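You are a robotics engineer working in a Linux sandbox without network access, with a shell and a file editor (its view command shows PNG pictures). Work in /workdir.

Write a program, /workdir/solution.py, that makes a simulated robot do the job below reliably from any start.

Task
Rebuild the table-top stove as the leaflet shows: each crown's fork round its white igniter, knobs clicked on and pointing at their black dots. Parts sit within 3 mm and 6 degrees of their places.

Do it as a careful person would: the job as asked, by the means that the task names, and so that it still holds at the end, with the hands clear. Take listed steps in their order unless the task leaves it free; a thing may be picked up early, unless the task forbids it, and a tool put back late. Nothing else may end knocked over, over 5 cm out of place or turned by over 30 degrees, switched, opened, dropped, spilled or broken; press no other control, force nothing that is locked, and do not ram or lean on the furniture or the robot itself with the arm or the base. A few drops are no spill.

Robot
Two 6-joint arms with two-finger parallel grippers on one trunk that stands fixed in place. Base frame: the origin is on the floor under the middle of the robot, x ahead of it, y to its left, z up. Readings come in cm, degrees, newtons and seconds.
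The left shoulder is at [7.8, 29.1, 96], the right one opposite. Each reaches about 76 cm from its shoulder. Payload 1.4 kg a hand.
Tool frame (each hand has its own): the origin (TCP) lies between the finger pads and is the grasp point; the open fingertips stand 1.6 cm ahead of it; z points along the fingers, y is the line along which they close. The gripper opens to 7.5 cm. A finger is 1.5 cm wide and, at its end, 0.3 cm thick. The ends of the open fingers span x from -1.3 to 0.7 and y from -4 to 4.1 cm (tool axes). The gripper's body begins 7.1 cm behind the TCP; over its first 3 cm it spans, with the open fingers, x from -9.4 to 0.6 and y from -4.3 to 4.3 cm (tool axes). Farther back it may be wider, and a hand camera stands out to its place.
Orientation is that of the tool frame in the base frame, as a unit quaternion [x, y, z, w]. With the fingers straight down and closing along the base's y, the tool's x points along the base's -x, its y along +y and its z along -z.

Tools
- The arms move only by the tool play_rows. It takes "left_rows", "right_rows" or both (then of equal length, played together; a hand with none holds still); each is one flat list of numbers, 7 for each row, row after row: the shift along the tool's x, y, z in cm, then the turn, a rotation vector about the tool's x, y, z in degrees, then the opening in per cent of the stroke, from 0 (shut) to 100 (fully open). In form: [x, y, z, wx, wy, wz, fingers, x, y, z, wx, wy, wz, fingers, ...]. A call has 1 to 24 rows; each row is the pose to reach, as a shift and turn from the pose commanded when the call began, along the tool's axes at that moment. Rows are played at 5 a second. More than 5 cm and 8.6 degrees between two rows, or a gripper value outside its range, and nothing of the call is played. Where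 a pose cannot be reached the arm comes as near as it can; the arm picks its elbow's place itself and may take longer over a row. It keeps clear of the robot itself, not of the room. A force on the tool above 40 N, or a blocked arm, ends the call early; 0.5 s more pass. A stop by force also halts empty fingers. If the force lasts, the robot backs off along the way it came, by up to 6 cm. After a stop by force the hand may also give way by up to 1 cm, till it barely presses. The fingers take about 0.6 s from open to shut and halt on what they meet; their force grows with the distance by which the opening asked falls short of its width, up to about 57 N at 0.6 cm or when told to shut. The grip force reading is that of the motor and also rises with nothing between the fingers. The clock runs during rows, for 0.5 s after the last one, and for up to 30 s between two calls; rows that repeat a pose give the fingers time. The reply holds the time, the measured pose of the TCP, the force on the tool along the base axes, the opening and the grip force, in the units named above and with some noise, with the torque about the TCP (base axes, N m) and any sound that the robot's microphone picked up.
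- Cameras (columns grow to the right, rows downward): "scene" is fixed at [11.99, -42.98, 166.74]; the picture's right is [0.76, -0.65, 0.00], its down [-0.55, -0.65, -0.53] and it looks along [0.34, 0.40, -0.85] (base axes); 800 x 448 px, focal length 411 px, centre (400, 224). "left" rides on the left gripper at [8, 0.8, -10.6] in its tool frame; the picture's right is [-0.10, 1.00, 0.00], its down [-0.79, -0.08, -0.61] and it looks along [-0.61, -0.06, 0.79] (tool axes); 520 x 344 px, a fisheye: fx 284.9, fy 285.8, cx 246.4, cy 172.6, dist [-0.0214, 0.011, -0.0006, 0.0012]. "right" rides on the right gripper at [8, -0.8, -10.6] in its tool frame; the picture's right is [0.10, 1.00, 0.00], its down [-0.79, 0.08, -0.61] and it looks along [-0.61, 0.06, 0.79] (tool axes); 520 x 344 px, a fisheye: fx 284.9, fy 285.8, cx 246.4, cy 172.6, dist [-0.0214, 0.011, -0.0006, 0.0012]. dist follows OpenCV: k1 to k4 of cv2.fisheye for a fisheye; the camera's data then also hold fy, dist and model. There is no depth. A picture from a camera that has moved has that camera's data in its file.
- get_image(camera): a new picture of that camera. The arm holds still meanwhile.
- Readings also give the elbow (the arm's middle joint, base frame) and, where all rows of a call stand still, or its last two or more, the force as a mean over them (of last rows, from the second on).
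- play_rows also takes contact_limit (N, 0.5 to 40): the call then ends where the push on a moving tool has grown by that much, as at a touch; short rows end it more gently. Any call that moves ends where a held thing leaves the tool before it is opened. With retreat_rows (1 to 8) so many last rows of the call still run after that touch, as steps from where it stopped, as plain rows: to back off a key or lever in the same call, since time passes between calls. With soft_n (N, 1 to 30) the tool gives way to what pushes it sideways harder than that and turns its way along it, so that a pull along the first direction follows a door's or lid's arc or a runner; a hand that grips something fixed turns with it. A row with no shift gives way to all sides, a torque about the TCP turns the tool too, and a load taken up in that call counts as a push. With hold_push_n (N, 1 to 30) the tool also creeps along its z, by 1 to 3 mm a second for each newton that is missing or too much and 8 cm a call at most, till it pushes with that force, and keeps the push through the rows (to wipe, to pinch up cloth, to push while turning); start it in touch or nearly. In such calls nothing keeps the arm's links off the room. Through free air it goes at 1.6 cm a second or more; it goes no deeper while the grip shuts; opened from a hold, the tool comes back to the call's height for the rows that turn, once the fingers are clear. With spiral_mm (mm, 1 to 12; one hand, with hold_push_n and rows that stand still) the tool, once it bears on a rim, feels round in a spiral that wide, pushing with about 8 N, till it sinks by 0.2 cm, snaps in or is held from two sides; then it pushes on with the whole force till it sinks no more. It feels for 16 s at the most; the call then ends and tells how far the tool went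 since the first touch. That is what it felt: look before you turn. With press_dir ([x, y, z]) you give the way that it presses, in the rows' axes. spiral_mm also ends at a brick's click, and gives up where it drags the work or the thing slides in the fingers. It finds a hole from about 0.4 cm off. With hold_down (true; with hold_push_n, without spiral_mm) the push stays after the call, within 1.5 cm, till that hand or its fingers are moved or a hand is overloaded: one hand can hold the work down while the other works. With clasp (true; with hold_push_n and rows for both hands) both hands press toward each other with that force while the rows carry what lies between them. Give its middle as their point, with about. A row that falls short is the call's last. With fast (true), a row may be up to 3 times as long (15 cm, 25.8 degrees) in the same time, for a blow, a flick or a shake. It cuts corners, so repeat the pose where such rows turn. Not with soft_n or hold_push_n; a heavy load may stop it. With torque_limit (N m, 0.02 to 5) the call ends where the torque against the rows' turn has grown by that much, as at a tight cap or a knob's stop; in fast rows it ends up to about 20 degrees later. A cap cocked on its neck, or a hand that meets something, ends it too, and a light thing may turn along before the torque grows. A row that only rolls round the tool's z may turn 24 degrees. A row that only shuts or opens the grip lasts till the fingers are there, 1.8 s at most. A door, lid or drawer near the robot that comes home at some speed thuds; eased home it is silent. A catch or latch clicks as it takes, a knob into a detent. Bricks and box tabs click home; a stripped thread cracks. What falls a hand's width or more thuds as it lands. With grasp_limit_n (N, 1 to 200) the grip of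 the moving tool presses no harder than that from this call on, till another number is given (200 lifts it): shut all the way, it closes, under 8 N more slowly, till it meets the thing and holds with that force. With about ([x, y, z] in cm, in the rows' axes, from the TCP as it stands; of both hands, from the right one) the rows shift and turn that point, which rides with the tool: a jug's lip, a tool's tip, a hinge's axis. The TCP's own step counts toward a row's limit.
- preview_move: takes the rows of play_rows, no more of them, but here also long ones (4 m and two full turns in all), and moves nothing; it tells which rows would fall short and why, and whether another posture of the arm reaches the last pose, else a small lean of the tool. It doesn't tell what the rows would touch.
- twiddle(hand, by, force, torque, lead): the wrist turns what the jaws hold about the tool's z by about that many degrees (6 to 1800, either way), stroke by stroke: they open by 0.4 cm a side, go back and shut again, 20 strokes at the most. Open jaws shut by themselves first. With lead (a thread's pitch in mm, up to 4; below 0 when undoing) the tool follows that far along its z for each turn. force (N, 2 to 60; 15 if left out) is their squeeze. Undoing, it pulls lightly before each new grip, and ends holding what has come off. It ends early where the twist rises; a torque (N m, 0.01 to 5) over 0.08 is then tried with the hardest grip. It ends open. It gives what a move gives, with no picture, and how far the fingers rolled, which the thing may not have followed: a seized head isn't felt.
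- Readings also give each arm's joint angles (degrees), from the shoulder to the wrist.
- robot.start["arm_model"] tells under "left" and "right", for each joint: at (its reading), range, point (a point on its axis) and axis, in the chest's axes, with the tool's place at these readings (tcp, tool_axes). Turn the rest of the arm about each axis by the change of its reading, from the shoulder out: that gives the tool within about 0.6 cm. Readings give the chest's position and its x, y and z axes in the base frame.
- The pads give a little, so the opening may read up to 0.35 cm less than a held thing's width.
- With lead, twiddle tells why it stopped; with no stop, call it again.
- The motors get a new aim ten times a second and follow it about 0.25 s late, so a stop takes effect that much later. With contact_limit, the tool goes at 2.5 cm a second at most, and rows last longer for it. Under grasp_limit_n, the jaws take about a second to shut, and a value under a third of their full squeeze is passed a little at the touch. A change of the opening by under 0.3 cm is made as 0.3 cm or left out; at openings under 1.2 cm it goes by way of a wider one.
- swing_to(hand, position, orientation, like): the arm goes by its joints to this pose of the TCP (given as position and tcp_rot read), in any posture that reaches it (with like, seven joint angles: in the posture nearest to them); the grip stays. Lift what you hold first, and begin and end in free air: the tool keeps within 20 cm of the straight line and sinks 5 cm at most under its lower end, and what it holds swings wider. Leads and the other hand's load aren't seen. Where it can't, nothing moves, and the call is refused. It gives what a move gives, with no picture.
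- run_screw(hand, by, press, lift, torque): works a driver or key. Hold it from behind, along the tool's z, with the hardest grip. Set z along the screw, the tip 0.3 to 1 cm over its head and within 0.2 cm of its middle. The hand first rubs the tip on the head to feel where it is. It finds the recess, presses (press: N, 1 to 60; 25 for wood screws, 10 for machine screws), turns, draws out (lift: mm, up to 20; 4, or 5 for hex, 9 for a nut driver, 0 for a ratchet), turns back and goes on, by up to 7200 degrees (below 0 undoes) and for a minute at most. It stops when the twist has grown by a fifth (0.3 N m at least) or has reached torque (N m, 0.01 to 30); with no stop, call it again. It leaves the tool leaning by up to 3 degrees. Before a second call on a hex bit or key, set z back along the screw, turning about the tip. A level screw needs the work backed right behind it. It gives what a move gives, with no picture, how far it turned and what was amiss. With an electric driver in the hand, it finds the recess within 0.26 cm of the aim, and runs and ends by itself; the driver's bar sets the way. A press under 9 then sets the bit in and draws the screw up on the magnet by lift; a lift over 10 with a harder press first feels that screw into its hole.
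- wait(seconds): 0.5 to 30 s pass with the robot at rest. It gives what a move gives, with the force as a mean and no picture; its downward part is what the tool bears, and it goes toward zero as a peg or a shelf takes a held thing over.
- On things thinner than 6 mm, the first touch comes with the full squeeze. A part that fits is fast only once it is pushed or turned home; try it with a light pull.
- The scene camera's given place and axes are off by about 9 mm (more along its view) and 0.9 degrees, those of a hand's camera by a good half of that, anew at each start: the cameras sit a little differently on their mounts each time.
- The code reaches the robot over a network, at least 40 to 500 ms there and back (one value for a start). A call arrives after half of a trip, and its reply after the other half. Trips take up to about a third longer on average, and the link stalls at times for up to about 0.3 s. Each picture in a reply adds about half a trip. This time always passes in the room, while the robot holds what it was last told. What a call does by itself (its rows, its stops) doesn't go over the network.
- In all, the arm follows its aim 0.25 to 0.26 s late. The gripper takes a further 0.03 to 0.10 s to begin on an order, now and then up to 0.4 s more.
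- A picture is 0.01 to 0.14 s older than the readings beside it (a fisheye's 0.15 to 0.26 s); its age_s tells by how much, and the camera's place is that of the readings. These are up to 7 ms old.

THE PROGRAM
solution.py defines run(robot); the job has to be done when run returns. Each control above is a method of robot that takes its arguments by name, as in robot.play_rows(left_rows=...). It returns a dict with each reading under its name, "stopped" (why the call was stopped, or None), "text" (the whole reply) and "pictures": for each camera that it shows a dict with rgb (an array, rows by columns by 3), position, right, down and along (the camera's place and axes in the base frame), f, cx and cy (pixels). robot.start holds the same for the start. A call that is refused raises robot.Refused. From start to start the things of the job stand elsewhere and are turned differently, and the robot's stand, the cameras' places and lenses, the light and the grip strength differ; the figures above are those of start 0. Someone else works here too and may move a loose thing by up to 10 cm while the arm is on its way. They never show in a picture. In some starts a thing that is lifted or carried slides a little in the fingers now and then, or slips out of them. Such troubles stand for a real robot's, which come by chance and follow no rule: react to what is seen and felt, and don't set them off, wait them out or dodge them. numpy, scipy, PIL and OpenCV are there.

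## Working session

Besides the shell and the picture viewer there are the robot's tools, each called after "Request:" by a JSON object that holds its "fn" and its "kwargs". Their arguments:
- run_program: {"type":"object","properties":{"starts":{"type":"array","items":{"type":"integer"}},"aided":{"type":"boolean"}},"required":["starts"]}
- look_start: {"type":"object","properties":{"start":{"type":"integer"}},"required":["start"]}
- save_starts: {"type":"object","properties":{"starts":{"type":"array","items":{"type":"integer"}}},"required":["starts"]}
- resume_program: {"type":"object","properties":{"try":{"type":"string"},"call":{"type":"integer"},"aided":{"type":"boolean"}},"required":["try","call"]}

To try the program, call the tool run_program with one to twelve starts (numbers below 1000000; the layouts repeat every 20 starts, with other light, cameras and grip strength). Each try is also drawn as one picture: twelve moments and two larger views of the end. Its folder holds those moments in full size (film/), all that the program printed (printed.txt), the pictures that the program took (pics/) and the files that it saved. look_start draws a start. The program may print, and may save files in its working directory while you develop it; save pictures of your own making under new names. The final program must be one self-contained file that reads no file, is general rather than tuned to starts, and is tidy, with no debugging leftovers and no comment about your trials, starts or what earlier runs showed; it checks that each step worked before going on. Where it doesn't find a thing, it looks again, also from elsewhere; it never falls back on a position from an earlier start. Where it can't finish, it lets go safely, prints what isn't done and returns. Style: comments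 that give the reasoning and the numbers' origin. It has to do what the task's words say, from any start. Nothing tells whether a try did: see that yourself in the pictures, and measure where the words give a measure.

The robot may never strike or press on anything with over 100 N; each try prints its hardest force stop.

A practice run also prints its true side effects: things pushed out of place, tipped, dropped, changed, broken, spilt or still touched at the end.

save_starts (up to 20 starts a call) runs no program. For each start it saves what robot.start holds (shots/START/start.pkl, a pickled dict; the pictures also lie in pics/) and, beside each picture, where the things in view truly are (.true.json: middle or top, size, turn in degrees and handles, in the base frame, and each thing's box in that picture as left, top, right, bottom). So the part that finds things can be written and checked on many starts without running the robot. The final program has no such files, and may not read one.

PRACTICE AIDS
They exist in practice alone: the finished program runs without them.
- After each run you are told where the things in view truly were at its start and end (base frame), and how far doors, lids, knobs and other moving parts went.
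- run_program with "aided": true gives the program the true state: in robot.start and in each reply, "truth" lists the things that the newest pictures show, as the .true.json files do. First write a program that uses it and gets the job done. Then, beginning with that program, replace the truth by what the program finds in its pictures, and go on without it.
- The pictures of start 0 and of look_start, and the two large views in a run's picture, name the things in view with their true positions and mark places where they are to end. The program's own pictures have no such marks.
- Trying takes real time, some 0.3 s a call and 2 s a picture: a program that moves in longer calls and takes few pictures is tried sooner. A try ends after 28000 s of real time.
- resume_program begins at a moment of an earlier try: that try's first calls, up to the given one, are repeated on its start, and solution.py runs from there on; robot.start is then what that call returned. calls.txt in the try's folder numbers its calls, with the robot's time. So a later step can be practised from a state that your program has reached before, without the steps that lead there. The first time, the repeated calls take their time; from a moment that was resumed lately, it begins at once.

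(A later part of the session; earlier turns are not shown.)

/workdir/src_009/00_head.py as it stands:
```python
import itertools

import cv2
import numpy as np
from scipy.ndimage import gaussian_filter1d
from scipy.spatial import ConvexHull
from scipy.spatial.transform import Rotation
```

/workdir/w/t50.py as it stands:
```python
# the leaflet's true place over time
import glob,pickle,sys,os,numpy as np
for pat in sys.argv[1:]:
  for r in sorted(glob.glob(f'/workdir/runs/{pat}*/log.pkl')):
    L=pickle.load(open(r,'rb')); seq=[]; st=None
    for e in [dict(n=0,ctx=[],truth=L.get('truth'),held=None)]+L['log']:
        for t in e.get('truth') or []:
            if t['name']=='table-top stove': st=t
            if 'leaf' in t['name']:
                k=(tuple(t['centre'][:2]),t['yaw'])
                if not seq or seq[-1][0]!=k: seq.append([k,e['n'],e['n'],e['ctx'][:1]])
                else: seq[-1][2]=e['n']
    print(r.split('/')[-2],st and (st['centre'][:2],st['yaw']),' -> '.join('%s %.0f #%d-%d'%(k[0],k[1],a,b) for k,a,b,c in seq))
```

Request:
{"fn": "run_program", "kwargs": {"starts": [41,65,46,67,52,53,54,55,57,59], "aided": true}}

```text
start 41: the program ran to its end; ended at 746 s after 472 calls; force stops 0; side effects: none; picture: runs/038_start41/film.png
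truly, at the start (base frame, cm): table-top stove middle [59.4, -7.3, 77.4], turned -89.0 degrees; large burner crown middle [42.5, 4.7, 74.8], turned -159.0 degrees; large burner disc middle [50.6, -34.6, 74.6], turned -106.0 degrees; pan support middle [68.3, 23.4, 76.1], turned 81.0 degrees; small burner crown middle [41.3, -13.0, 74.8], turned -21.0 degrees; small burner disc middle [59.2, -39.7, 74.6], turned -156.0 degrees; pan support middle [78.6, -38.4, 76.1], turned 13.0 degrees; medium burner crown middle [41.9, -4.9, 74.8], turned 89.0 degrees; medium burner disc middle [42.0, -35.7, 74.6], turned -15.0 degrees; pan support middle [47.3, 30.1, 76.1], turned 18.0 degrees; red stove knob middle [42.2, 14.9, 75.2], turned 57.0 degrees; red stove knob middle [41.1, -21.4, 75.2], turned -104.0 degrees; red stove knob middle [39.7, -28.4, 75.2], turned 61.0 degrees
truly, at the end (base frame, cm): table-top stove middle [59.4, -7.3, 77.4], turned -89.0 degrees; large burner crown middle [61.5, 6.8, 80.2], turned -89.0 degrees; large burner disc middle [62.2, 6.8, 81.0], turned -137.0 degrees; pan support middle [62.4, -7.2, 80.9], turned 91.0 degrees; small burner crown middle [61.7, -7.2, 80.2], turned -89.0 degrees; small burner disc middle [62.4, -7.2, 81.0], turned -96.0 degrees; pan support middle [62.8, -21.2, 80.9], turned 90.0 degrees; medium burner crown middle [62.0, -21.2, 80.2], turned -89.0 degrees; medium burner disc middle [62.5, -21.2, 81.0], turned -90.0 degrees; pan support middle [62.0, 6.9, 80.9], turned 2.0 degrees; red stove knob middle [52.0, -21.4, 80.2], turned -87.0 degrees; red stove knob middle [51.5, 6.6, 80.2], turned -88.0 degrees; red stove knob middle [51.8, -7.4, 80.2], turned -89.0 degrees

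calls 472 pics 113 robot time 746.3 real 1536

start 65: the program ran to its end; ended at 783 s after 540 calls; force stops 0; side effects: none; picture: runs/038_start65/film.png
truly, at the start (base frame, cm): table-top stove middle [60.8, -8.6, 77.4], turned -90.0 degrees; large burner crown middle [42.9, 2.9, 74.8], turned -163.0 degrees; large burner disc middle [54.5, -36.2, 74.6], turned -111.0 degrees; pan support middle [71.4, 24.7, 76.1], turned 158.0 degrees; small burner crown middle [42.0, -12.9, 74.8], turned -25.0 degrees; small burner disc middle [58.4, -45.1, 74.6], turned 25.0 degrees; pan support middle [71.7, -40.8, 76.1], turned 50.0 degrees; medium burner crown middle [41.4, -5.5, 74.8], turned 89.0 degrees; medium burner disc middle [43.4, -36.7, 74.6], turned -167.0 degrees; pan support middle [51.1, 26.3, 76.1], turned 129.0 degrees; red stove knob middle [44.9, 12.6, 75.2], turned 180.0 degrees; red stove knob middle [40.2, -20.6, 75.2], turned -119.0 degrees; red stove knob middle [40.8, -28.0, 75.2], turned -40.0 degrees
truly, at the end (base frame, cm): table-top stove middle [60.8, -8.6, 77.4], turned -90.0 degrees; large burner crown middle [63.3, 5.4, 80.2], turned -91.0 degrees; large burner disc middle [63.9, 5.3, 81.0], turned -11.0 degrees; pan support middle [63.6, -8.6, 80.9], turned 89.0 degrees; small burner crown middle [63.2, -8.6, 80.2], turned -91.0 degrees; small burner disc middle [63.9, -8.7, 81.0], turned 71.0 degrees; pan support middle [63.6, -22.5, 80.9], turned 90.0 degrees; medium burner crown middle [63.0, -22.6, 80.2], turned -90.0 degrees; medium burner disc middle [63.6, -22.6, 81.0], turned -137.0 degrees; pan support middle [64.0, 5.5, 80.9], turned 90.0 degrees; red stove knob middle [53.3, 5.5, 80.2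], turned -89.0 degrees; red stove knob middle [53.1, -22.5, 80.2], turned -90.0 degrees; red stove knob middle [53.2, -8.5, 80.2], turned -92.0 degrees
c203 large disc does not lie as it was seen before.
calls 540 pics 122 robot time 782.5 real 1555

start 46: the program ran to its end; ended at 972 s after 612 calls; force stops 0; side effects: none; picture: runs/038_start46/film.png
truly, at the start (base frame, cm): table-top stove middle [56.3, -0.7, 77.4], turned -91.0 degrees; large burner crown middle [39.3, 8.0, 74.8], turned 156.0 degrees; large burner disc middle [52.7, -31.7, 74.6], turned -58.0 degrees; pan support middle [66.4, 32.4, 76.1], turned -89.0 degrees; small burner crown middle [33.3, -7.5, 74.8], turned 150.0 degrees; small burner disc middle [35.3, -32.2, 74.6], turned 123.0 degrees; pan support middle [69.6, -33.0, 76.1], turned 37.0 degrees; medium burner crown middle [37.8, -0.7, 74.8], turned 90.0 degrees; medium burner disc middle [42.7, -37.6, 74.6], turned -102.0 degrees; pan support middle [45.5, 34.5, 76.1], turned -177.0 degrees; red stove knob middle [37.7, 19.0, 75.2], turned 77.0 degrees; red stove knob middle [41.6, -6.4, 75.2], turned 179.0 degrees; red stove knob middle [35.1, -25.1, 75.2], turned 163.0 degrees
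truly, at the end (base frame, cm): table-top stove middle [56.3, -0.7, 77.4], turned -91.0 degrees; large burner crown middle [58.8, 13.3, 80.2], turned -91.0 degrees; large burner disc middle [59.4, 13.3, 81.0], turned -29.0 degrees; pan support middle [59.2, -0.8, 80.9], turned -91.0 degrees; small burner crown middle [58.7, -0.8, 80.2], turned -91.0 degrees; small burner disc middle [59.3, -0.8, 81.0], turned 123.0 degrees; pan support middle [59.2, -14.7, 80.9], turned 89.0 degrees; medium burner crown middle [58.5, -14.8, 80.2], turned -90.0 degrees; medium burner disc middle [59.1, -14.8, 81.0], turned -57.0 degrees; pan support middle [59.3, 13.3, 80.9], turned 89.0 degrees; red stove knob middle [48.8, 13.3, 80.2], turned -91.0 degrees; red stove knob middle [48.7, -0.7, 80.2], turned -91.0 degrees; red stove knob middle [48.6, -14.7, 80.2], turned -90.0 degrees
c34 large crown is not where it was. | c554 knob does not lie as it was seen before. | c559 knob does not lie as it was seen before. | c564 knob does not lie as it was seen before.
calls 612 pics 136 robot time 972.0 real 1790

start 67: the program ran to its end; ended at 756 s after 560 calls; force stops 0; side effects: none; picture: runs/038_start67/film.png
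truly, at the start (base frame, cm): table-top stove middle [65.3, -3.5, 77.4], turned -89.0 degrees; large burner crown middle [46.8, 9.8, 74.8], turned 124.0 degrees; large burner disc middle [56.7, -31.5, 74.6], turned -124.0 degrees; pan support middle [67.1, 30.6, 76.1], turned -68.0 degrees; small burner crown middle [46.6, -8.7, 74.8], turned -175.0 degrees; small burner disc middle [45.5, -30.3, 74.6], turned -9.0 degrees; pan support middle [75.8, -33.8, 76.1], turned -5.0 degrees; medium burner crown middle [47.5, 0.2, 74.8], turned 95.0 degrees; medium burner disc middle [51.7, -41.8, 74.6], turned -132.0 degrees; pan support middle [49.1, 32.5, 76.1], turned 76.0 degrees; red stove knob middle [48.0, 19.1, 75.2], turned -69.0 degrees; red stove knob middle [44.7, -15.2, 75.2], turned -104.0 degrees; red stove knob middle [49.9, -21.6, 75.2], turned -99.0 degrees
truly, at the end (base frame, cm): table-top stove middle [65.3, -3.5, 77.4], turned -89.0 degrees; large burner crown middle [67.3, 10.6, 80.2], turned -89.0 degrees; large burner disc middle [68.0, 10.6, 81.0], turned -94.0 degrees; pan support middle [67.9, 10.6, 80.9], turned -88.0 degrees; small burner crown middle [67.7, -3.5, 80.2], turned -88.0 degrees; small burner disc middle [68.3, -3.4, 81.0], turned 7.0 degrees; pan support middle [68.8, -17.5, 80.9], turned 2.0 degrees; medium burner crown middle [68.1, -17.4, 80.2], turned -89.0 degrees; medium burner disc middle [68.8, -17.4, 81.0], turned -87.0 degrees; pan support middle [68.2, -3.3, 80.9], turned 1.0 degrees; red stove knob middle [57.4, 10.3, 80.2], turned -89.0 degrees; red stove knob middle [57.7, -3.7, 80.2], turned -86.0 degrees; red stove knob middle [58.1, -17.7, 80.2], turned -88.0 degrees

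calls 560 pics 127 robot time 755.9 real 1544

start 52: the program ran to its end; ended at 859 s after 617 calls; force stops 0; side effects: none; picture: runs/038_start52/film.png
truly, at the start (base frame, cm): table-top stove middle [65.0, 4.0, 77.4], turned -90.0 degrees; large burner crown middle [46.6, 15.0, 74.8], turned -25.0 degrees; large burner disc middle [47.6, -25.5, 74.6], turned -8.0 degrees; pan support middle [70.6, 36.0, 76.1], turned 142.0 degrees; small burner crown middle [49.0, -2.7, 74.8], turned -41.0 degrees; small burner disc middle [42.5, -33.7, 74.6], turned 23.0 degrees; pan support middle [70.4, -28.0, 76.1], turned -44.0 degrees; medium burner crown middle [48.6, 5.5, 74.8], turned 97.0 degrees; medium burner disc middle [50.8, -37.7, 74.6], turned 79.0 degrees; pan support middle [51.7, 36.6, 76.1], turned 126.0 degrees; red stove knob middle [48.8, 23.6, 75.2], turned 43.0 degrees; red stove knob middle [49.6, -10.6, 75.2], turned -121.0 degrees; red stove knob middle [45.7, -17.8, 75.2], turned -43.0 degrees
truly, at the end (base frame, cm): table-top stove middle [65.0, 4.0, 77.4], turned -90.0 degrees; large burner crown middle [67.4, 18.0, 80.2], turned -91.0 degrees; large burner disc middle [68.0, 18.0, 81.0], turned 51.0 degrees; pan support middle [67.9, 18.1, 80.9], turned 90.0 degrees; small burner crown middle [67.4, 4.0, 80.2], turned -90.0 degrees; small burner disc middle [67.9, 4.1, 81.0], turned 9.0 degrees; pan support middle [68.0, -10.1, 80.9], turned 0.0 degrees; medium burner crown middle [67.3, -10.0, 80.2], turned -90.0 degrees; medium burner disc middle [67.9, -10.0, 81.0], turned 109.0 degrees; pan support middle [67.9, 4.1, 80.9], turned 90.0 degrees; red stove knob middle [57.4, 4.0, 80.2], turned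 -90.0 degrees; red stove knob middle [57.4, 18.0, 80.2], turned -89.0 degrees; red stove knob middle [57.4, -10.0, 80.2], turned -89.0 degrees
c285 STOP row 5 (left hand): held thing left tool; commanded
calls 617 pics 136 robot time 859.0 real 1743

start 53: the program ran to its end; ended at 894 s after 576 calls; force stops 0; side effects: none; picture: runs/038_start53/film.png
truly, at the start (base frame, cm): table-top stove middle [56.1, 9.5, 77.4], turned -89.0 degrees; large burner crown middle [37.6, 17.5, 74.8], turned 95.0 degrees; large burner disc middle [59.6, -21.2, 74.6], turned -91.0 degrees; pan support middle [65.8, 44.5, 76.1], turned 178.0 degrees; small burner crown middle [36.7, 1.0, 74.8], turned -30.0 degrees; small burner disc middle [41.2, -26.8, 74.6], turned 142.0 degrees; pan support middle [77.7, -27.8, 76.1], turned 152.0 degrees; medium burner crown middle [38.9, 9.1, 74.8], turned -147.0 degrees; medium burner disc middle [36.0, -19.7, 74.6], turned -95.0 degrees; pan support middle [43.1, 42.4, 76.1], turned -118.0 degrees; red stove knob middle [38.6, 29.3, 75.2], turned -83.0 degrees; red stove knob middle [36.7, -6.1, 75.2], turned -110.0 degrees; red stove knob middle [48.0, -19.9, 75.2], turned -63.0 degrees
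truly, at the end (base frame, cm): table-top stove middle [56.1, 9.5, 77.4], turned -89.0 degrees; large burner crown middle [58.1, 23.5, 80.2], turned -89.0 degrees; large burner disc middle [58.8, 23.5, 81.0], turned -75.0 degrees; pan support middle [59.4, -4.4, 80.9], turned 92.0 degrees; small burner crown middle [58.5, 9.6, 80.2], turned -89.0 degrees; small burner disc middle [59.2, 9.6, 81.0], turned 157.0 degrees; pan support middle [59.2, 9.5, 80.9], turned -179.0 degrees; medium burner crown middle [58.9, -4.4, 80.2], turned -88.0 degrees; medium burner disc middle [59.5, -4.4, 81.0], turned -110.0 degrees; pan support middle [58.9, 23.5, 80.9], turned -178.0 degrees; red stove knob middle [48.2, 23.3, 80.2], turned -90.0 degrees; red stove knob middle [48.5, 9.3, 80.2], turned -89.0 degrees; red stove knob middle [48.8, -4.7, 80.2], turned -88.0 degrees
c403 STOP row 5 (right hand): held thing left tool; commande
calls 576 pics 132 robot time 893.5 real 1724

start 54: the program ran to its end; ended at 961 s after 549 calls; force stops 0; side effects: none; picture: runs/038_start54/film.png
truly, at the start (base frame, cm): table-top stove middle [59.4, 4.8, 77.4], turned -91.0 degrees; large burner crown middle [42.1, 13.7, 74.8], turned 114.0 degrees; large burner disc middle [57.3, -33.0, 74.6], turned -126.0 degrees; pan support middle [72.6, 36.7, 76.1], turned -23.0 degrees; small burner crown middle [43.0, -3.2, 74.8], turned -32.0 degrees; small burner disc middle [47.0, -27.4, 74.6], turned 114.0 degrees; pan support middle [72.6, -29.8, 76.1], turned 101.0 degrees; medium burner crown middle [40.5, 4.9, 74.8], turned 99.0 degrees; medium burner disc middle [39.1, -28.0, 74.6], turned -119.0 degrees; pan support middle [51.3, 35.7, 76.1],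 turned -170.0 degrees; red stove knob middle [43.2, 24.4, 75.2], turned -75.0 degrees; red stove knob middle [42.0, -11.0, 75.2], turned -113.0 degrees; red stove knob middle [41.4, -19.3, 75.2], turned -33.0 degrees
truly, at the end (base frame, cm): table-top stove middle [59.4, 4.8, 77.4], turned -91.0 degrees; large burner crown middle [62.0, 18.8, 80.2], turned -91.0 degrees; large burner disc middle [62.7, 18.8, 81.0], turned -66.0 degrees; pan support middle [62.4, 4.7, 80.9], turned -91.0 degrees; small burner crown middle [61.8, 4.8, 80.2], turned -91.0 degrees; small burner disc middle [62.4, 4.9, 81.0], turned 129.0 degrees; pan support middle [62.1, -9.2, 80.9], turned 178.0 degrees; medium burner crown middle [61.5, -9.2, 80.2], turned -90.0 degrees; medium burner disc middle [62.1, -9.2, 81.0], turned -89.0 degrees; pan support middle [62.6, 18.7, 80.9], turned 89.0 degrees; red stove knob middle [52.0, 19.0, 80.2], turned -91.0 degrees; red stove knob middle [51.8, 5.0, 80.2], turned -91.0 degrees; red stove knob middle [51.6, -9.0, 80.2], turned -91.0 degrees
c141 medium crown does not lie as it was seen before.
calls 549 pics 122 robot time 961.0 real 1756

start 55: the program ran to its end; ended at 1143 s after 618 calls; force stops 0; side effects: none; picture: runs/038_start55/film.png
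truly, at the start (base frame, cm): table-top stove middle [60.0, -6.0, 77.4], turned -90.0 degrees; large burner crown middle [43.8, 5.2, 74.8], turned 167.0 degrees; large burner disc middle [51.9, -32.5, 74.6], turned -78.0 degrees; pan support middle [78.0, 25.3, 76.1], turned -79.0 degrees; small burner crown middle [44.5, -14.4, 74.8], turned -70.0 degrees; small burner disc middle [50.0, -43.0, 74.6], turned 108.0 degrees; pan support middle [64.9, -39.6, 76.1], turned -21.0 degrees; medium burner crown middle [40.7, -4.1, 74.8], turned 74.0 degrees; medium burner disc middle [42.5, -35.3, 74.6], turned 3.0 degrees; pan support middle [46.9, 30.8, 76.1], turned -120.0 degrees; red stove knob middle [41.5, 17.5, 75.2], turned -152.0 degrees; red stove knob middle [42.0, -21.0, 75.2], turned -110.0 degrees; red stove knob middle [43.5, -27.5, 75.2], turned -40.0 degrees
truly, at the end (base frame, cm): table-top stove middle [60.0, -6.0, 77.4], turned -90.0 degrees; large burner crown middle [62.4, 8.1, 80.2], turned -90.0 degrees; large burner disc middle [63.0, 8.1, 81.0], turned 179.0 degrees; pan support middle [62.9, -6.0, 80.9], turned -90.0 degrees; small burner crown middle [62.4, -6.0, 80.2], turned -89.0 degrees; small burner disc middle [63.1, -5.9, 81.0], turned 168.0 degrees; pan support middle [63.0, -20.0, 80.9], turned 0.0 degrees; medium burner crown middle [62.4, -20.0, 80.2], turned -90.0 degrees; medium burner disc middle [63.1, -20.0, 81.0], turned 33.0 degrees; pan support middle [63.0, 8.0, 80.9], turned 180.0 degrees; red stove knob middle [52.4, 8.0, 80.2], turned -90.0 degrees; red stove knob middle [52.4, -20.0, 80.2], turned -89.0 degrees; red stove knob middle [52.4, -6.0, 80.2], turned -90.0 degrees
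c232 STOP row 9 (left hand): held thing left tool; commanded | c569 knob does not lie as it was seen before.
calls 618 pics 138 robot time 1142.3 real 2107

start 57: the program ran to its end; ended at 810 s after 579 calls; force stops 0; side effects: none; picture: runs/038_start57/film.png
truly, at the start (base frame, cm): table-top stove middle [55.4, 8.1, 77.4], turned -87.0 degrees; large burner crown middle [37.3, 18.2, 74.8], turned -157.0 degrees; large burner disc middle [63.5, -22.4, 74.6], turned 149.0 degrees; pan support middle [62.7, 41.5, 76.1], turned -71.0 degrees; small burner crown middle [38.3, 1.9, 74.8], turned 2.0 degrees; small burner disc middle [33.2, -24.9, 74.6], turned -137.0 degrees; pan support middle [78.9, -24.3, 76.1], turned 130.0 degrees; medium burner crown middle [38.2, 9.0, 74.8], turned 84.0 degrees; medium burner disc middle [48.7, -22.4, 74.6], turned 73.0 degrees; pan support middle [41.3, 40.1, 76.1], turned -59.0 degrees; red stove knob middle [34.3, 27.0, 75.2], turned 71.0 degrees; red stove knob middle [36.0, -5.6, 75.2], turned -112.0 degrees; red stove knob middle [36.0, -12.8, 75.2], turned -52.0 degrees
truly, at the end (base frame, cm): table-top stove middle [55.4, 8.1, 77.4], turned -87.0 degrees; large burner crown middle [57.1, 22.3, 80.2], turned -87.0 degrees; large burner disc middle [57.7, 22.3, 81.0], turned 178.0 degrees; pan support middle [59.1, -5.6, 80.9], turned -87.0 degrees; small burner crown middle [57.8, 8.3, 80.2], turned -88.0 degrees; small burner disc middle [58.5, 8.3, 81.0], turned -106.0 degrees; pan support middle [58.3, 8.2, 80.9], turned -176.0 degrees; medium burner crown middle [58.5, -5.8, 80.2], turned -86.0 degrees; medium burner disc middle [59.2, -5.8, 81.0], turned 73.0 degrees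; pan support middle [57.6, 22.3, 80.9], turned -87.0 degrees; red stove knob middle [47.8, 7.7, 80.2], turned -87.0 degrees; red stove knob middle [47.1, 21.7, 80.2], turned -87.0 degrees; red stove knob middle [48.6, -6.3, 80.2], turned -86.0 degrees
c131 STOP row 5 (left hand): held thing left tool; commanded | c142 small crown does not lie as it was seen before. | c219 STOP row 5 (left hand): held thing left tool; commanded
calls 579 pics 130 robot time 810.2 real 1534

start 59: the program ran to its end; ended at 740 s after 546 calls; force stops 0; side effects: none; picture: runs/038_start59/film.png
truly, at the start (base frame, cm): table-top stove middle [60.0, 2.8, 77.4], turned -92.0 degrees; large burner crown middle [42.6, 13.6, 74.8], turned -160.0 degrees; large burner disc middle [47.2, -24.0, 74.6], turned -91.0 degrees; pan support middle [73.9, 35.1, 76.1], turned -143.0 degrees; small burner crown middle [40.6, -3.8, 74.8], turned -128.0 degrees; small burner disc middle [58.4, -25.8, 74.6], turned 122.0 degrees; pan support middle [73.5, -30.2, 76.1], turned -41.0 degrees; medium burner crown middle [40.2, 4.8, 74.8], turned 80.0 degrees; medium burner disc middle [43.4, -33.6, 74.6], turned -92.0 degrees; pan support middle [53.5, 35.6, 76.1], turned -85.0 degrees; red stove knob middle [44.3, 22.5, 75.2], turned -12.0 degrees; red stove knob middle [40.9, -12.3, 75.2], turned -139.0 degrees; red stove knob middle [39.5, -25.6, 75.2], turned -93.0 degrees
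truly, at the end (base frame, cm): table-top stove middle [60.0, 2.8, 77.4], turned -92.0 degrees; large burner crown middle [62.8, 16.7, 80.2], turned -92.0 degrees; large burner disc middle [63.4, 16.7, 81.0], turned -91.0 degrees; pan support middle [62.8, 2.7, 80.9], turned 179.0 degrees; small burner crown middle [62.4, 2.7, 80.2], turned -92.0 degrees; small burner disc middle [63.0, 2.7, 81.0], turned 123.0 degrees; pan support middle [62.4, -11.4, 80.9], turned -2.0 degrees; medium burner crown middle [61.9, -11.3, 80.2], turned -91.0 degrees; medium burner disc middle [62.5, -11.3, 81.0], turned -47.0 degrees; pan support middle [63.3, 16.6, 80.9], turned 178.0 degrees; red stove knob middle [52.8, 17.0, 80.2], turned -91.0 degrees; red stove knob middle [52.4, 3.0, 80.2], turned -94.0 degrees; red stove knob middle [51.9, -11.0, 80.2], turned -92.0 degrees

calls 546 pics 123 robot time 739.6 real 1495
```

```bash
cd /workdir/w && python t50.py 038 | cut -c1-100; sed -n '/#12[0-9] /,$p' ../runs/038_start46/log.txt | grep "TAKE\|Setback\|loose\|#12[0-9]" | cut -c1-110 | head -30; grep -h "TIGHT\|SLID" ../runs/03[78]*/log.txt | cut -c1-140 | head; ls ../runs/038_start46 | head -20
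```

```text
038_start41 ([59.4, -7.3], -89.0) (84.1, -7.8) -90 #5-113
038_start46 ([56.3, -0.7], -91.0) (79.4, -1.0) -90 #2-136
038_start52 ([65.0, 4.0], -90.0) (89.4, 4.0) -90 #5-136
038_start53 ([56.1, 9.5], -89.0) (79.4, 9.0) -90 #2-132
038_start54 ([59.4, 4.8], -91.0) (82.9, 3.9) -90 #2-122
038_start55 ([60.0, -6.0], -90.0) (83.2, -8.2) -88 #2-138
038_start57 ([55.4, 8.1], -87.0) (79.4, 9.0) -90 #2-130
038_start59 ([60.0, 2.8], -92.0) (84.4, 4.0) -90 #2-123
038_start65 ([60.8, -8.6], -90.0) (83.5, -6.2) -91 #2-122
038_start67 ([65.3, -3.5], -89.0) (89.4, -1.0) -90 #5-127
  #120 c532 fix 0.62/276 d0.03 load 0.70  [ 0.  -0.2  0.  -0.3  0.5 -0.6] at [ -7.75 -14.02   1.35] lean 0.2 y
  #121 c537 fix 0.64/278 d0.02 load 0.70  [ 0.  -0.2  0.  -0.2  0.4 -0.6] at [ -7.72 -14.03   1.72] lean 0.2 y
    #122 c541 fix 0.63/263 d0.04 load 0.72  [ 0.  -0.2 -0.  -0.3  0.9 -0.7] at [ -7.57 -14.03   0.27] lean 0.8
  #123 c551 fix 0.55/355 d0.07
TAKE knob right [-14.66  -5.84  -4.76] tilt 30 head -3 cost 6.3 final c551
  #124 c554 fix 0.56/189 d0.17
  loose 1 k(-15,-6)
  Setback: the knob does not lie as it was seen before.
TAKE knob right [-14.75  -5.83  -4.76] tilt 35 head -17 cost 7.5 final c556
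  #125 c559 fix 0.63/184 d0.08
  loose 1 k(-15,-6)
  Setback: the knob does not lie as it was seen before.
TAKE knob right [-14.71  -5.82  -4.77] tilt 41 head -29 cost 9.1 final c561
  #126 c564 fix 0.64/175 d0.10
  loose 1 k(-15,-6)
  Setback: the knob does not lie as it was seen before.
TAKE knob right [-14.68  -5.83  -4.79] tilt 19 head -17 cost 9.5 final c566
  #127 c569 fix 0.67/169 d0.14
  loose 1 k(-15,-6)
  #128 c573 fix NO 0.80/60 d0.14 marks 0.73/93 d0.07
  #129 c578 fix 0.73/206 d0.12 load 0.68  [-0.2  0.   0.  -0.7  0.4  0.1] at [-7.57  0.06  4.29] lean 0.4 yaw 
    loose 0 
    loose 0 
    loose 0 
  #134 c602 fix 0.70/360 d0.34 load 0.66 SLID [ 0.5 -0.3  0.8 -6.  -6.1  0.7] at [2.79 0.59 3.42] lean 8.4 yaw 0.1 w 0.66
  #57 c243 fix 0.75/624 d0.12 load 0.66 SLID [ 0.  -0.1  0.  -0.9 -1.5 -0. ] at [  2.93 -14.11   5.52] lean 1.9 yaw 44.8 w 4.84
    #66 c284 fix 0.72/426 d0.09 load 0.77 SLID [0.  0.1 0.1 0.1 0.4 0.1] at [3.03 0.03 1.6 ] lean 0.6 yaw 60.4 w 3.95
  #18 c73 fix 0.78/365 d0.06 load 0.77 SLID [-0.  -0.1  0.2 -0.7  0.3  2.9] at [ 2.87 14.12  2.13] lean 1.0 yaw -4.9 w 5.49
    #56 c251 fix 0.80/460 d0.08 load 0.65 SLID [-0.   0.1  0.   0.4  0.2  0.3] at [ 3.05 13.97  1.64] lean 0.7 yaw -29.9 w 5.76
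  #34 c141 fix 0.79/542 d0.24 load 0.81 SLID [-0.1  0.1  0.3 -1.1  3.8  0.4] at [  3.   -14.03   4.34] lean 3.5 yaw -0.9 w 4.45
  #69 c304 fix 0.82/309 d0.10 load 0.63 SLID [ 0.  -0.1  0.1 -1.9 -1.5 -0. ] at [ 2.65 14.21  5.04] lean 3.4 yaw 30.2 w 5.77
  #148 c667 fix 0.79/213 d0.13 load 0.76 SLID [-0.   0.2 -0.2  1.  -1.7  0.3] at [-7.58 -0.3   4.3 ] lean 2.0 yaw 0.1 w 3.22
  #64 c283 fix 0.76/348 d0.20 load 0.74 SLID [0.1 0.2 0.  0.2 0.5 0.1] at [ 3.12 -0.21  5.72] lean 1.3 yaw 74.6 w 3.94
  #83 c352 fix 0.77/260 d0.11 load 0.66 SLID [ 0.2 -0.1  0.3 -2.9 -3.  -0. ] at [ 2.83 -0.09  1.07] lean 0.3 yaw 0.1 w 0.66
calls.txt
film
film.png
log.pkl
log.txt
pics
printed.txt
solution.py
```

```bash
cd /workdir; wc -l src/*.py; cat mk.sh; awk 'length>120{print FILENAME": "FNR}' src/*.py; cat src/00_head.py src/10_geom.py
```

```text
   17 src/00_head.py
  176 src/10_geom.py
   54 src/12_kin.py
  136 src/15_models.py
  185 src/20_vision.py
  329 src/25_parts.py
  297 src/30_arm.py
  157 src/40_plan.py
  435 src/50_job.py
 1786 total
#!/bin/sh
cd /workdir && cat src/*.py w/dbg.py $* > solution.py && python -m py_compile solution.py
"""Rebuilds the table-top stove in the leaflet's order: crowns, discs, pan supports, knobs.

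The joint readings put the fingers millimetres and degrees off, and the seats leave about 2 mm of
play. So all is measured in the hand cameras' pictures, by fitting models to their edges: the stove
tells where the hand is, and the same picture tells how the part sits in the fingers. Each part is
found, taken, lined up over its seat, pressed in lightly, let go and looked at again. A step that
fails raises a Setback; the hand then gets clear, and the part is looked for and planned anew.
"""
import copy
import itertools

import cv2
import numpy as np
from scipy.interpolate import CubicSpline
from scipy.ndimage import gaussian_filter1d
from scipy.spatial import ConvexHull
from scipy.spatial.transform import Rotation


# ----------------------------------------------------------------------------------------------
# Poses: 4 x 4 matrices, lengths in cm, angles in degrees.
# ----------------------------------------------------------------------------------------------

def pose(position=(0, 0, 0), axes=None):
    T = np.eye(4)
    T[:3, 3] = position
    if axes is not None:
        T[:3, :3] = axes
    return T


def turn(x=0.0, y=0.0, z=0.0):
    """The rotation matrix of a rotation vector."""
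    return cv2.Rodrigues(np.radians([x, y, z]))[0]


def upright(x, y, z, yaw=0.0):
    return pose((x, y, z), turn(z=yaw))


def inverse(T):
    return pose(-T[:3, :3].T @ T[:3, 3], T[:3, :3].T)


def carry(T, points):
    """Points as moved by a pose, or by each of an array of poses."""
    shift = T[:3, 3] if T.ndim == 2 else T[..., None, :3, 3]
    return np.asarray(points, float) @ np.swapaxes(T[..., :3, :3], -1, -2) + shift


def step(v):
    """The pose that a small shift (3) and turn (3) stand for."""
    return pose(v[:3], turn(*v[3:]))


def unstep(T):
    return np.r_[T[:3, 3], Rotation.from_matrix(T[:3, :3]).as_rotvec(degrees=True)]


def shifted(T, by):
    return pose(by) @ T


def raised(T, height):
    return shifted(T, (0, 0, height))


def yaw_of(T):
    return np.degrees(np.arctan2(T[1, 0], T[0, 0]))


def lean_of(T):
    return np.degrees(np.arccos(np.clip(T[2, 2], -1, 1)))


def wrap(angle, period=360.0):
    return (angle + period / 2) % period - period / 2


def norm(v):
    return np.linalg.norm(v, axis=-1)


def bearing(v):
    return np.degrees(np.arctan2(v[1], v[0]))


def level(angle):
    """The level unit vector with this bearing."""
    return np.array([np.cos(np.radians(angle)), np.sin(np.radians(angle)), 0.0])


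def unit(v):
    return v / (norm(v)[..., None] + 1e-12)


# ----------------------------------------------------------------------------------------------
# Shapes: the edges that a camera sees of a thing, and convex solids for what the thing hides.
# ----------------------------------------------------------------------------------------------

class Shape:
    def __init__(self):
        self.solids, self.walls = [], []
        self.points, self.tangents = np.zeros((2, 0, 3))

    def solid(self, corners):
        corners = np.asarray(corners, float)
        planes = ConvexHull(corners).equations
        planes = planes[np.unique(planes.round(4) + 0.0, axis=0, return_index=True)[1]]
        middle = corners.mean(0)
        self.solids.append((planes, middle, norm(corners - middle).max()))

    def add(self, points, tangents):
        self.points, self.tangents = np.vstack([self.points, points]), np.vstack([self.tangents, tangents])

    def line(self, a, b, count):
        a, b = np.asarray(a, float), np.asarray(b, float)
        self.add(a + (np.arange(count)[:, None] + 0.5) / count * (b - a), np.tile(unit(b - a), (count, 1)))

    def path(self, corners, count):
        for a, b in zip(corners, corners[1:]):
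            self.line(a, b, count)

    def circle(self, x, y, z, radius, count):
        a = (np.arange(count) + 0.5) * 2 * np.pi / count
        self.add(np.c_[x + radius * np.cos(a), y + radius * np.sin(a), np.full(count, z)],
                 np.c_[-np.sin(a), np.cos(a), 0 * a])

    def box(self, low, high, counts=(0, 0, 0), yaw=0.0):
        """A box, with so many samples on its edges along x, y and z."""
        picks = np.array(list(itertools.product((0, 1), repeat=3)))
        corners = np.where(picks, high, low) @ turn(z=yaw).T
        self.solid(corners)
        for i, j in itertools.combinations(range(8), 2):
            differs = np.flatnonzero(picks[i] != picks[j])
            if len(differs) == 1 and counts[differs[0]]:
                self.line(corners[i], corners[j], counts[differs[0]])

    def lathe(self, x, y, profile, counts, wall=True):
        """A convex solid of revolution from its (radius, height) corners, with samples on each."""
        self.solid([(x, y, z) + r * level(a) for r, z in profile for a in np.arange(16) * 22.5])
        for (r, z), count in zip(profile, counts):
            if count:
                self.circle(x, y, z, r, count)
        if wall:
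            self.walls.append((x, y, *profile[0], *profile[1]))

    def edges(self, eye):
        """Points and tangents of all creases, and of the round walls' outlines as seen from eye."""
        points, tangents = [self.points], [self.tangents]
        share = np.array([[0.15], [0.38], [0.62], [0.85]])
        for x, y, r0, z0, r1, z1 in self.walls:
            away = eye[:2] - (x, y)
            radius = r0 + (r1 - r0) * (eye[2] - z0) / (z1 - z0)
            half = np.degrees(np.arccos(np.clip(radius / (norm(away) + 1e-9), -1, 1)))
            for side in (-1, 1):
                out = level(bearing(away) + side * half)
                a, b = (x, y, z0) + r0 * out, (x, y, z1) + r1 * out
                points.append(a + share * (b - a))
                tangents.append(np.tile(unit(b - a), (4, 1)))
        return np.vstack(points), np.vstack(tangents)

    def hides(self, eye, points, grow):
        """Which points have one of the solids, grown by so much, between them and the eye."""
        hidden = np.zeros(len(points), bool)
        rays = eye - points
        ways = unit(rays)
        for planes, middle, radius in self.solids:
            near = np.flatnonzero((eye - middle) @ (eye - middle) - (ways @ (eye - middle)) ** 2
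                                  < (radius + 2 * abs(grow)) ** 2)
            if len(near):
                outside = points[near] @ planes[:, :3].T + planes[:, 3] - grow
                rate = rays[near] @ planes[:, :3].T
                crossing = -outside / np.where(np.abs(rate) < 1e-9, 1e-9, rate)
                enters = np.where(rate < -1e-9, crossing, 0).max(1)
                leaves = np.where(rate < -1e-9, 1, crossing).min(1)
                hidden[near] |= np.maximum(enters, 0) < np.minimum(leaves, 1)
        return hidden


class Posed:
    """A shape that lies at another pose in its frame."""

    def __init__(self, shape, T):
        self.shape, self.T, self.back = shape, T, inverse(T)
        self.points = carry(T, shape.points)

    def edges(self, eye):
        points, tangents = self.shape.edges(carry(self.back, eye))
        return carry(self.T, points), tangents @ self.T[:3, :3].T

    def hides(self, eye, points, grow):
        return self.shape.hides(carry(self.back, eye), carry(self.back, points), grow)
```

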